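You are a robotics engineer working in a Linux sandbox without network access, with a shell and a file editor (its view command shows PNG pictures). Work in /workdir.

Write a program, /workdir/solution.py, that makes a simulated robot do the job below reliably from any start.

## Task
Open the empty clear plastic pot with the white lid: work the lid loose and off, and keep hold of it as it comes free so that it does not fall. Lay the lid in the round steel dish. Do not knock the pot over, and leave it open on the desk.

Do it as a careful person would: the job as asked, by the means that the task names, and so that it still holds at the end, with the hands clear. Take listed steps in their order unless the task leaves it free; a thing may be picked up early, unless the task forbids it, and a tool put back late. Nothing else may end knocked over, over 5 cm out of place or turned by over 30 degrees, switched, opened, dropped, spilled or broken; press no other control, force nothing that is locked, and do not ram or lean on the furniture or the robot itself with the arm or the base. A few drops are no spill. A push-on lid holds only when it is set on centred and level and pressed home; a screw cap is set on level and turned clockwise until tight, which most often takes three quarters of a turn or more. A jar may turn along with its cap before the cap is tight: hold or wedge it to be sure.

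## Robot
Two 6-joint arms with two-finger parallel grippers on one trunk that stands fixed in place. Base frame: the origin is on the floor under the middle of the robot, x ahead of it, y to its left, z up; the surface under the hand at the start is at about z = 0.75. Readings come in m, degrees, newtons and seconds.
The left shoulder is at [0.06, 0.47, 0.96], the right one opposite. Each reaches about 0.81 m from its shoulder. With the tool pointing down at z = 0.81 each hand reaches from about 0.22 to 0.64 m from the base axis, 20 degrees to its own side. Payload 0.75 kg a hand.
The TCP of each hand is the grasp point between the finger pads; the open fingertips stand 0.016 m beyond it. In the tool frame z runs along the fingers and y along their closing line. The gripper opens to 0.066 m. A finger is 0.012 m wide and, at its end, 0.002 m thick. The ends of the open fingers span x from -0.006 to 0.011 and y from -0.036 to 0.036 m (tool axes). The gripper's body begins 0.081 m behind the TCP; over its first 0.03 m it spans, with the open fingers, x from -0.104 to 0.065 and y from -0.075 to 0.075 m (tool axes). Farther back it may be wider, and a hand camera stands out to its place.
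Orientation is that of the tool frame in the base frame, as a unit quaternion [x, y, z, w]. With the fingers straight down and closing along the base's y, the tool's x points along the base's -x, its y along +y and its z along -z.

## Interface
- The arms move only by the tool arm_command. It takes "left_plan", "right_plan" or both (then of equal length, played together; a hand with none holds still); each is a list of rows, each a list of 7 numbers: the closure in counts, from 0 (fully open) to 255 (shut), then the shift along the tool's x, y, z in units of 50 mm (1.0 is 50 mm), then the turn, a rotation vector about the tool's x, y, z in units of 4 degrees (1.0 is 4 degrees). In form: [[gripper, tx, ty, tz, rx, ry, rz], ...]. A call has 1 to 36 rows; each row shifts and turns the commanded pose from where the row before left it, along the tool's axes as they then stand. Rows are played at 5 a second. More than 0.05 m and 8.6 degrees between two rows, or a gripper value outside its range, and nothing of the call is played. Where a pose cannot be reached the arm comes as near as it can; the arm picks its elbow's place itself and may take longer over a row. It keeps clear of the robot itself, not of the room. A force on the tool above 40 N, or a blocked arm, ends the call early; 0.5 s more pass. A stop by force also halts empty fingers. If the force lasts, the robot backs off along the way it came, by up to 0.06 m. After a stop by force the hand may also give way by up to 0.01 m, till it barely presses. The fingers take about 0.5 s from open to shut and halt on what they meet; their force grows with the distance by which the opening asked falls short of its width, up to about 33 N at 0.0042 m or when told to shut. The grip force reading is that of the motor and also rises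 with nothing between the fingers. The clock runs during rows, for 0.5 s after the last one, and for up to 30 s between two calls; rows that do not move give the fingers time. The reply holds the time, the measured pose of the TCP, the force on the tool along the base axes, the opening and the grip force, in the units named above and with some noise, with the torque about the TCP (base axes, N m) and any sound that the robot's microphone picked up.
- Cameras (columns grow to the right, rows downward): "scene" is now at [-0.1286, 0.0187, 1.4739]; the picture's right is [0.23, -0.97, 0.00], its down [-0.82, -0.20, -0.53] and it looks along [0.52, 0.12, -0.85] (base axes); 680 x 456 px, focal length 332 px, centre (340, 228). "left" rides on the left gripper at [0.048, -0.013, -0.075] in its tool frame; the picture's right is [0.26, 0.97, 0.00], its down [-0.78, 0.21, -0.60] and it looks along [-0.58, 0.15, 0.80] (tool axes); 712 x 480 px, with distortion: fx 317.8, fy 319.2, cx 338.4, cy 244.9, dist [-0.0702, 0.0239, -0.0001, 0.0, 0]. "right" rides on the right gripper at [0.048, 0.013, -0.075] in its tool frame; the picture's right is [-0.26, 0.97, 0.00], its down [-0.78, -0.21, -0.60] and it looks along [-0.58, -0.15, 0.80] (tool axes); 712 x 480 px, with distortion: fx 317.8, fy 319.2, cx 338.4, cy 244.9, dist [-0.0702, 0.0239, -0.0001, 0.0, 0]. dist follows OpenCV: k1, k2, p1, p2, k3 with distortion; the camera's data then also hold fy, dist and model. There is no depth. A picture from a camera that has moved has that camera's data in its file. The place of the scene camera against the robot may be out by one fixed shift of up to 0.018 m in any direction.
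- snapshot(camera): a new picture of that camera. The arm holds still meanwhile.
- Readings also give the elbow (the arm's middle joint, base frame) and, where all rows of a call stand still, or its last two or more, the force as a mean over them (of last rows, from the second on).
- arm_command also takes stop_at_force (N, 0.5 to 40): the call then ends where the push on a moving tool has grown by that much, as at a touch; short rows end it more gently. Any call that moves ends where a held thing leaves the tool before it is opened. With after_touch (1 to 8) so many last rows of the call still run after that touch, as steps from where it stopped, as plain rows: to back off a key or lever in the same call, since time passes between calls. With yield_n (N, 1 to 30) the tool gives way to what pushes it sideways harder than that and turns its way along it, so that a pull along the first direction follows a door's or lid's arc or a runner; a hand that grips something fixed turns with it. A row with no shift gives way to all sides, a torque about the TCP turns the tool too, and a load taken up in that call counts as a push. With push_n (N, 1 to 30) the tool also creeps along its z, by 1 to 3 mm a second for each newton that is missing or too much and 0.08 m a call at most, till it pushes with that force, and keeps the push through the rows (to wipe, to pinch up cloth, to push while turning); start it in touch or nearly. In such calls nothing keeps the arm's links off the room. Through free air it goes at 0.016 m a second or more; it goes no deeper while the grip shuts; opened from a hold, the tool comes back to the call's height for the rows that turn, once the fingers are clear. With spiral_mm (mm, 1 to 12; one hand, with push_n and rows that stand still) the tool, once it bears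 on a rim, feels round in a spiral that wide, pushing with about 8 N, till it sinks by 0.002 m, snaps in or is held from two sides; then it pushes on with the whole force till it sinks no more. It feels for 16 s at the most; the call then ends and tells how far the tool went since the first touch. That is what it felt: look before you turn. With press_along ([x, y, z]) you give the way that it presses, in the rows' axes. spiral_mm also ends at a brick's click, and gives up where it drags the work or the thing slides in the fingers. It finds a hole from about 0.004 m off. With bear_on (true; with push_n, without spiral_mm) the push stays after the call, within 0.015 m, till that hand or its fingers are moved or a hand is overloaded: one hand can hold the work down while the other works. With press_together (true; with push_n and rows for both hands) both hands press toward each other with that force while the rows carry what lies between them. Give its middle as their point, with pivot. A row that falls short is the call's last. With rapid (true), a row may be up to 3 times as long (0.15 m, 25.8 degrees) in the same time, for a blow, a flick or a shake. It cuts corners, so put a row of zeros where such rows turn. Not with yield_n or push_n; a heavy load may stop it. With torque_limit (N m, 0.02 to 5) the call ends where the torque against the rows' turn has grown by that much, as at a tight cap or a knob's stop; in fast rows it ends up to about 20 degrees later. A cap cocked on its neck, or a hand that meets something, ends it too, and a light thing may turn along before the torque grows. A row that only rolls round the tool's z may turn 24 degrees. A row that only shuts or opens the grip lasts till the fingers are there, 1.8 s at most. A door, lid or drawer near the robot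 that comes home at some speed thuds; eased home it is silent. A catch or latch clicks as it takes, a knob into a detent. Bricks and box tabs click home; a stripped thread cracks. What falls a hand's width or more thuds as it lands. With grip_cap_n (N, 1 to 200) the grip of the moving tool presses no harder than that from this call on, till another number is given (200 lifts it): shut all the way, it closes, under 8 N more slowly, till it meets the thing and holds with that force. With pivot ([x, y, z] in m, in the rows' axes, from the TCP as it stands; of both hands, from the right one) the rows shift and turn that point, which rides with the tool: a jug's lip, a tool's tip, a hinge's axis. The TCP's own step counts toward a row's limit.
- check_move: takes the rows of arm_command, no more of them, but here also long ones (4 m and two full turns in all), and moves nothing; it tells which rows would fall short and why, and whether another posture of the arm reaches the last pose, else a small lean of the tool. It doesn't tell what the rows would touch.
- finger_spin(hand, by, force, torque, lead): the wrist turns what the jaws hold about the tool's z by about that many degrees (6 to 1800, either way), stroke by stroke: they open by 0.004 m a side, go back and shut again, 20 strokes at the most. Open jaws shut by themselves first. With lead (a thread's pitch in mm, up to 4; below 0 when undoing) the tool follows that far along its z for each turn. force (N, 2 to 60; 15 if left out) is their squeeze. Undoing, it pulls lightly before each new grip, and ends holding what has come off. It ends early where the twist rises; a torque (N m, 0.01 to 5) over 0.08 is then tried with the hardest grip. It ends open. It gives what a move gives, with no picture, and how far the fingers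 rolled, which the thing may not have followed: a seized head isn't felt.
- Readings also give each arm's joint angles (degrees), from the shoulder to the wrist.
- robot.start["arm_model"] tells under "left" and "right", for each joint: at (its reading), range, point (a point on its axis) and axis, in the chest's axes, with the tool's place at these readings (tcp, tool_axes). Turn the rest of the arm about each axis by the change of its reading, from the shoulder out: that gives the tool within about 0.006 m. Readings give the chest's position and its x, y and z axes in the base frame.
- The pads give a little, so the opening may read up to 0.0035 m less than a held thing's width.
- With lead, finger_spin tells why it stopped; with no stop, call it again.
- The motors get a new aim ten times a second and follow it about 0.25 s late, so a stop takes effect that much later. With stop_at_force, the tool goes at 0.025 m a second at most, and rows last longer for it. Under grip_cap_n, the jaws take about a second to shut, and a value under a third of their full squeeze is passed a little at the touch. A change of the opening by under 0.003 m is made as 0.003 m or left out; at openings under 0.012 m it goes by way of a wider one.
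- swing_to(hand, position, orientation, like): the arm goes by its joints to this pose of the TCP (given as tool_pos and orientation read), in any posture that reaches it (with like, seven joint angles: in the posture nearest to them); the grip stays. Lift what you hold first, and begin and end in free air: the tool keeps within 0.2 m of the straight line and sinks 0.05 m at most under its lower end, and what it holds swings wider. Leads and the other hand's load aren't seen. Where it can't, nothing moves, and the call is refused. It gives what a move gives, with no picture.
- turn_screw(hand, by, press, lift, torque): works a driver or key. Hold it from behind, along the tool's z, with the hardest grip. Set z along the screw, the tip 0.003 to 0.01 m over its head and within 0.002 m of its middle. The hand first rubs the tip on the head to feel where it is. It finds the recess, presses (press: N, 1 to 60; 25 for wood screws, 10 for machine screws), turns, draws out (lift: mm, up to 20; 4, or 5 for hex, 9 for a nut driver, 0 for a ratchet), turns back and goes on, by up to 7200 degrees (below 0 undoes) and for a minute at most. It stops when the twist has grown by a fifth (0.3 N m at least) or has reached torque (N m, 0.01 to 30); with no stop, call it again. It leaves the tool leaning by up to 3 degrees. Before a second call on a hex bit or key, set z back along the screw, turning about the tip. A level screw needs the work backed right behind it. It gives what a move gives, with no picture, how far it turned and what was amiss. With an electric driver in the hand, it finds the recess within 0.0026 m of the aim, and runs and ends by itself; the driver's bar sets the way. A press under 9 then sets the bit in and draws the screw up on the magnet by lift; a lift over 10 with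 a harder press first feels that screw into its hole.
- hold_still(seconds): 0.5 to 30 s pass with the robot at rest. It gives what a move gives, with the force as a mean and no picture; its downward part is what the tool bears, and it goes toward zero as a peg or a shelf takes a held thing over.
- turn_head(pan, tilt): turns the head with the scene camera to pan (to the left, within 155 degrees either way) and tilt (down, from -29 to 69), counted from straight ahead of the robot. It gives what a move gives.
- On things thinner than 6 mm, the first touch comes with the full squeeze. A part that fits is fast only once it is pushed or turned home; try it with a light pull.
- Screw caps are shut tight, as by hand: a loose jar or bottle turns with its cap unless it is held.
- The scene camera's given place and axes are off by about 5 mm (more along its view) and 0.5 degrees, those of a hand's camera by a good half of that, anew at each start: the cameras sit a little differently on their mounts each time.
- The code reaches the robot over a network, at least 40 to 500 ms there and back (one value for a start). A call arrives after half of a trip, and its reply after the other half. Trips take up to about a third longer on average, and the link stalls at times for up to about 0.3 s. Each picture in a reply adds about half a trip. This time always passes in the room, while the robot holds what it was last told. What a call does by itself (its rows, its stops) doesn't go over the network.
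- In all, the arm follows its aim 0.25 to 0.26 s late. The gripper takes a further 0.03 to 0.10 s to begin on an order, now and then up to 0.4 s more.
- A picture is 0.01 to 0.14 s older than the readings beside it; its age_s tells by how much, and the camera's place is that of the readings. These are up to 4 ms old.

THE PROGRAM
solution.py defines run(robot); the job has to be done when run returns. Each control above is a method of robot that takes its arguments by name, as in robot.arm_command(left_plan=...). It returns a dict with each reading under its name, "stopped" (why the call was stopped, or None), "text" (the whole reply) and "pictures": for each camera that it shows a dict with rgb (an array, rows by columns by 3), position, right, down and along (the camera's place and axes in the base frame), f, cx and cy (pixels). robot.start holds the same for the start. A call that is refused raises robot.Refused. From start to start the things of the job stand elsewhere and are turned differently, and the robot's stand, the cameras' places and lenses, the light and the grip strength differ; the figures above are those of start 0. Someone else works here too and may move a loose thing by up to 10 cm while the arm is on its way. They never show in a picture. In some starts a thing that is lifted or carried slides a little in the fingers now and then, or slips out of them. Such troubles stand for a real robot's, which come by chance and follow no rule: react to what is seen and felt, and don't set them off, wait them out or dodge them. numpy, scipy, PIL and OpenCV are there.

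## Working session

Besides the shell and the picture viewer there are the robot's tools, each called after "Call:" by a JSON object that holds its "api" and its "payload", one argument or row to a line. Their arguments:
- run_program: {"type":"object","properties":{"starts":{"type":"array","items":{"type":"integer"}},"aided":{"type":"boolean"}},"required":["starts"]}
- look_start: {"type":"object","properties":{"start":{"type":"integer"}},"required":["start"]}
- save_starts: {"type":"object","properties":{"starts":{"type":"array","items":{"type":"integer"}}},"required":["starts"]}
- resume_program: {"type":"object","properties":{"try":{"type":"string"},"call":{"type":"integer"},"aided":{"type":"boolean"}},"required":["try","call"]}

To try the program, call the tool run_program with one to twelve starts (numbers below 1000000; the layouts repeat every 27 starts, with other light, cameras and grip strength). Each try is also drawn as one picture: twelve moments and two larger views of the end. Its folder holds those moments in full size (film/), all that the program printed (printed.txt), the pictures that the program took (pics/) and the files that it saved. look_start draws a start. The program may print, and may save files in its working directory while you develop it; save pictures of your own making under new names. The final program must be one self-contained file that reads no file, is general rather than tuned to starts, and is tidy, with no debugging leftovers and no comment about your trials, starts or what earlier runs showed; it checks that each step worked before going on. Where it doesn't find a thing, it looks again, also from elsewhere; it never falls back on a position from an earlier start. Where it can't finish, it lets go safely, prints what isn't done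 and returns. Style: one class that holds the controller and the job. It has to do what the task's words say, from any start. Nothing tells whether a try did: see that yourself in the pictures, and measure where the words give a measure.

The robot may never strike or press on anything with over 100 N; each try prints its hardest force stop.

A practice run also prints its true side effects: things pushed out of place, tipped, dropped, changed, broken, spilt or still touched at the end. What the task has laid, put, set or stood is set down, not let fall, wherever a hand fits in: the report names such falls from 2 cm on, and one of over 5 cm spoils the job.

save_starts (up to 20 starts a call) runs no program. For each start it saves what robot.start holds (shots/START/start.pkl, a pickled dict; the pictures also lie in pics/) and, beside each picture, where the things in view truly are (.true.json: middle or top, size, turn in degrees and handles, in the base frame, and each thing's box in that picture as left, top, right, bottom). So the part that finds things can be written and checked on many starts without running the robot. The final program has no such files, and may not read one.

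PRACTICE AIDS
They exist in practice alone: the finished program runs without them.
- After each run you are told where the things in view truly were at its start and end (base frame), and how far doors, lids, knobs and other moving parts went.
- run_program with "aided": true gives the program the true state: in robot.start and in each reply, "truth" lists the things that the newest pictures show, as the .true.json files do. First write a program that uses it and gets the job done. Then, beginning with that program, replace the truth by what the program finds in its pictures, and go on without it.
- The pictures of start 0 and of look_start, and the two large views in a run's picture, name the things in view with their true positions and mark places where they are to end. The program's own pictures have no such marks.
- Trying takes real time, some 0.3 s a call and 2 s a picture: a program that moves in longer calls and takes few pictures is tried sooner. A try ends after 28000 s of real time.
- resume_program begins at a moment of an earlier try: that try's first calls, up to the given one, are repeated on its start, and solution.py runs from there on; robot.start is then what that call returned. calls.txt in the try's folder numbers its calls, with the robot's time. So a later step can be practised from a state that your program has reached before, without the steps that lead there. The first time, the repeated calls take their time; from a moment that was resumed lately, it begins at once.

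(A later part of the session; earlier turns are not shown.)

View /workdir/runs/027_start735364/film.png

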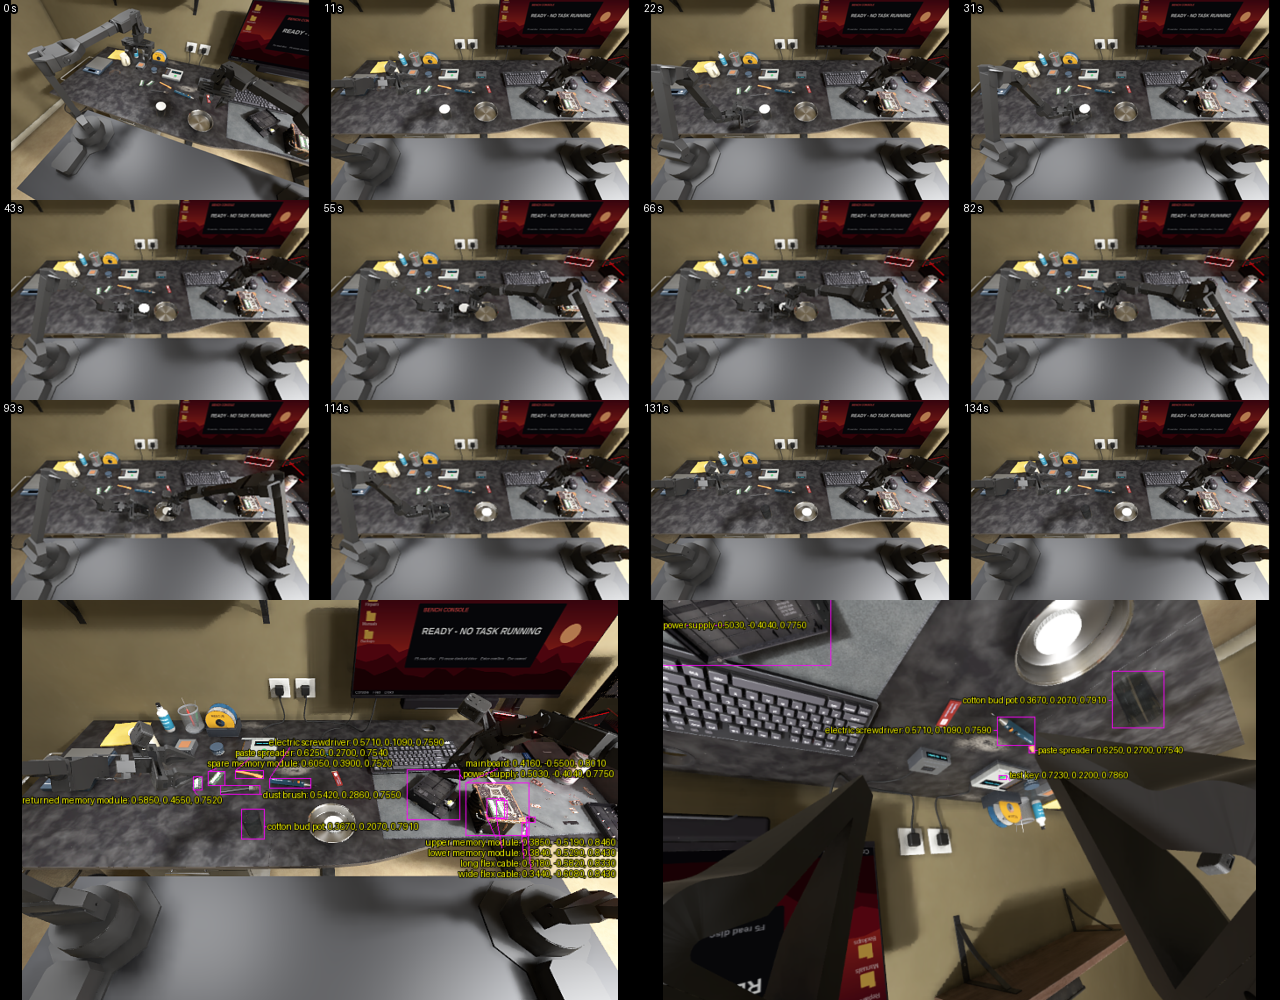

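Call:
{"api": "run_program", "payload": {
  "starts": [423773,404145,216653]
}}

```text
start 423773: the program ran to its end; ended at 97 s after 62 calls; force stops 0; side effects: none; picture: runs/028_start423773/film.png
truly, at the start (base frame, m): cotton bud pot middle [0.331, 0.176, 0.791], turned 127.0 degrees; dish top [0.434, -0.045, 0.764], turned 86.0 degrees; steel parts dish middle [0.434, -0.045, 0.771], turned 86.0 degrees; bud pot lid middle [0.331, 0.176, 0.831], turned 127.0 degrees; returned memory module middle [0.585, 0.405, 0.752], turned -76.0 degrees; screwdriver bit middle [0.557, -0.027, 0.759], turned to 0.0 degrees (shut 0.0, open 360.0); tighten key middle [0.565, 0.026, 0.77], slid to -0.0 (shut 0.0, open 0.002); spare memory module middle [0.605, 0.34, 0.752], turned -109.0 degrees; dust brush middle [0.542, 0.236, 0.755], turned -79.0 degrees; unscrew key middle [0.569, 0.047, 0.77], slid to -0.0 (shut 0.0, open 0.002); electric screwdriver middle [0.571, 0.059, 0.759], turned -99.0 degrees; red solid state drive middle [0.6, -0.115, 0.753], turned 104.0 degrees; paste spreader middle [0.625, 0.22, 0.754], turned -106.0 degrees; paste pot lid middle [0.76, 0.37, 0.773], turned -90.0 degrees; thermal paste pot middle [0.76, 0.37, 0.762], turned -90.0 degrees; control key middle [0.635, -0.266, 0.77], slid to -0.0 (shut 0.0, open 0.003)
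truly, at the end (base frame, m): cotton bud pot middle [0.337, 0.174, 0.791], turned 128.0 degrees; dish top [0.434, -0.045, 0.764], turned 86.0 degrees; dust brush middle [0.542, 0.236, 0.755], turned -79.0 degrees; returned memory module middle [0.585, 0.405, 0.752], turned -76.0 degrees; spare memory module middle [0.605, 0.34, 0.752], turned -109.0 degrees; upper memory module middle [0.385, -0.569, 0.846], turned -95.0 degrees; paste spreader middle [0.625, 0.22, 0.754], turned -106.0 degrees; lower memory module middle [0.384, -0.579, 0.843], turned -95.0 degrees; power supply middle [0.503, -0.454, 0.775], turned -137.0 degrees; bud pot lid middle [0.438, -0.051, 0.768], turned 113.0 degrees; electric screwdriver middle [0.571, 0.059, 0.759], turned -99.0 degrees; mainboard middle [0.416, -0.6, 0.801], turned -95.0 degrees; unscrew key middle [0.569, 0.047, 0.77], slid to -0.0 (shut 0.0, open 0.002); steel parts dish middle [0.434, -0.045, 0.771], turned 86.0 degrees; menu key middle [0.637, -0.29, 0.77], slid to -0.0 (shut 0.0, open 0.003); control key middle [0.635, -0.266, 0.77], slid to -0.0 (shut 0.0, open 0.003)
truly, parts that move: screwdriver bit turns from 0 (shut) to 360 (open) degrees: 0 at the start, 0 to 0 on the way, 0 at the end; tighten key slides from 0 (shut) to 2 (open) mm: -0 at the start, -0 to -0 on the way, -0 at the end; unscrew key slides from 0 (shut) to 2 (open) mm: -0 at the start, -0 to -0 on the way, -0 at the end; control key slides from 0 (shut) to 3 (open) mm: -0 at the start, -0 to -0 on the way, -0 at the end; menu key slides from 0 (shut) to 3 (open) mm: -0 at the start, -0 to -0 on the way, -0 at the end; alt key slides from 0 (shut) to 3 (open) mm: -0 at the start, -0 to -0 on the way, -0 at the end; long flex cable turns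 from -60 (shut) to 60 (open) degrees: 0.1 at the start, 0.1 to 0.1 on the way, 0.1 at the end; test key slides from 0 (shut) to 2 (open) mm: -0 at the start, -0 to -0 on the way, -0 at the end
Done: the lid lies in the dish and the pot stands open.

start 404145: the program ran to its end; ended at 111 s after 64 calls; force stops 0; side effects: none; picture: runs/028_start404145/film.png
truly, at the start (base frame, m): cotton bud pot middle [0.521, 0.23, 0.791], turned -113.0 degrees; dish top [0.539, -0.044, 0.764], turned 102.0 degrees; bud pot lid middle [0.521, 0.23, 0.831], turned -113.0 degrees; steel parts dish middle [0.539, -0.044, 0.771], turned 102.0 degrees; screwdriver bit middle [0.657, 0.023, 0.759], turned to 0.0 degrees (shut 0.0, open 360.0); tighten key middle [0.665, 0.076, 0.77], slid to -0.0 (shut 0.0, open 0.002); dust brush middle [0.642, 0.286, 0.755], turned -79.0 degrees; red solid state drive middle [0.7, -0.065, 0.753], turned 104.0 degrees; electric screwdriver middle [0.671, 0.109, 0.759], turned -99.0 degrees
truly, at the end (base frame, m): cotton bud pot middle [0.525, 0.229, 0.791], turned -113.0 degrees; dish top [0.539, -0.044, 0.764], turned 102.0 degrees; short flex cable middle [0.471, -0.478, 0.84], turned to -0.0 degrees (shut -60.0, open 60.0); upper memory module middle [0.485, -0.519, 0.846], turned -95.0 degrees; lower memory module middle [0.484, -0.529, 0.843], turned -95.0 degrees; dust brush middle [0.642, 0.286, 0.755], turned -79.0 degrees; long flex cable middle [0.418, -0.582, 0.833], turned to 0.1 degrees (shut -60.0, open 60.0); returned memory module middle [0.685, 0.455, 0.752], turned -76.0 degrees; spare memory module middle [0.705, 0.39, 0.752], turned -109.0 degrees; wide flex cable middle [0.444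, -0.608, 0.843], turned to 0.0 degrees (shut -60.0, open 60.0); mainboard middle [0.516, -0.55, 0.801], turned -95.0 degrees; power supply middle [0.603, -0.404, 0.775], turned -137.0 degrees; paste spreader middle [0.725, 0.27, 0.754], turned -106.0 degrees; electric screwdriver middle [0.671, 0.109, 0.759], turned -99.0 degrees; unscrew key middle [0.669, 0.097, 0.77], slid to -0.0 (shut 0.0, open 0.002); bud pot lid middle [0.539, -0.052, 0.768], turned -156.0 degrees
truly, parts that move: screwdriver bit turns from 0 (shut) to 360 (open) degrees: 0 at the start, 0 to 0 on the way, 0 at the end; tighten key slides from 0 (shut) to 2 (open) mm: -0 at the start, -0 to -0 on the way, -0 at the end; aerial lead turns from -60 (shut) to 60 (open) degrees: -0.1 at the start, -0.1 to -0.1 on the way, -0.1 at the end; long flex cable turns from -60 (shut) to 60 (open) degrees: 0.1 at the start, 0.1 to 0.1 on the way, 0.1 at the end; wide flex cable turns from -60 (shut) to 60 (open) degrees: 0 at the start, 0 to 0 on the way, 0 at the end; unscrew key slides from 0 (shut) to 2 (open) mm: -0 at the start, -0 to -0 on the way, -0 at the end; test key slides from 0 (shut) to 2 (open) mm: -0 at the start, -0 to -0 on the way, -0 at the end; short flex cable turns from -60 (shut) to 60 (open) degrees: -0 at the start, -0 to -0 on the way, -0 at the end
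Done: the lid lies in the dish and the pot stands open.

start 216653: the program ran to its end; ended at 120 s after 64 calls; force stops 0; side effects: none; picture: runs/028_start216653/film.png
truly, at the start (base frame, m): cotton bud pot middle [0.429, 0.119, 0.791], turned 85.0 degrees; dish top [0.487, -0.103, 0.764], turned -159.0 degrees; bud pot lid middle [0.429, 0.119, 0.831], turned 85.0 degrees; steel parts dish middle [0.487, -0.103, 0.771], turned -159.0 degrees; dust brush middle [0.592, 0.186, 0.755], turned -79.0 degrees; unscrew key middle [0.619, -0.003, 0.77], slid to -0.0 (shut 0.0, open 0.002); electric screwdriver middle [0.621, 0.009, 0.759], turned -99.0 degrees; tighten key middle [0.615, -0.024, 0.77], slid to -0.0 (shut 0.0, open 0.002)
truly, at the end (base frame, m): cotton bud pot middle [0.431, 0.117, 0.791], turned 85.0 degrees; dish top [0.487, -0.103, 0.764], turned -159.0 degrees; returned memory module middle [0.635, 0.355, 0.752], turned -76.0 degrees; spare memory module middle [0.655, 0.29, 0.752], turned -109.0 degrees; dust brush middle [0.592, 0.186, 0.755], turned -79.0 degrees; bud pot lid middle [0.49, -0.109, 0.768], turned 71.0 degrees; steel parts dish middle [0.487, -0.103, 0.771], turned -159.0 degrees; upper memory module middle [0.435, -0.619, 0.846], turned -95.0 degrees; lower memory module middle [0.434, -0.629, 0.843], turned -95.0 degrees; paste spreader middle [0.675, 0.17, 0.754], turned -106.0 degrees; power supply middle [0.553, -0.504, 0.775], turned -137.0 degrees; control key middle [0.685, -0.316, 0.77], slid to -0.0 (shut 0.0, open 0.003); menu key middle [0.687, -0.34, 0.77], slid to -0.0 (shut 0.0, open 0.003); mainboard middle [0.466, -0.65, 0.801], turned -95.0 degrees; long flex cable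 middle [0.368, -0.682, 0.833], turned to 0.1 degrees (shut -60.0, open 60.0); alt key middle [0.688, -0.364, 0.77], slid to -0.0 (shut 0.0, open 0.003)
truly, parts that move: unscrew key slides from 0 (shut) to 2 (open) mm: -0 at the start, -0 to -0 on the way, -0 at the end; tighten key slides from 0 (shut) to 2 (open) mm: -0 at the start, -0 to -0 on the way, -0 at the end; short flex cable turns from -60 (shut) to 60 (open) degrees: -0 at the start, -0 to -0 on the way, -0 at the end; aerial lead turns from -60 (shut) to 60 (open) degrees: -0.1 at the start, -0.1 to -0.1 on the way, -0.1 at the end; upper front memory clip turns from 0 (shut) to 10 (open) degrees: 0 at the start, 0 to 0 on the way, 0 at the end; lower front memory clip turns from 0 (shut) to 10 (open) degrees: 0 at the start, 0 to 0 on the way, 0 at the end; brass cooler screw turns from 0 (shut) to 1080 (open) degrees: 0 at the start, 0 to 0 on the way, 0 at the end; copper cooler screw turns from 0 (shut) to 1080 (open) degrees: 0 at the start, 0 to 0 on the way, 0 at the end
Done: the lid lies in the dish and the pot stands open.
```

```bash
cd /workdir && cmp dev/main.py solution.py && echo same && cat runs/02[678]*/printed.txt | sort | uniq -c && ls -d runs/02[678]_* | sed 's/.*start//' | awk '{print $1%27}' | sort -un | wc -l
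```

```text
same
     27 Done: the lid lies in the dish and the pot stands open.
27
```

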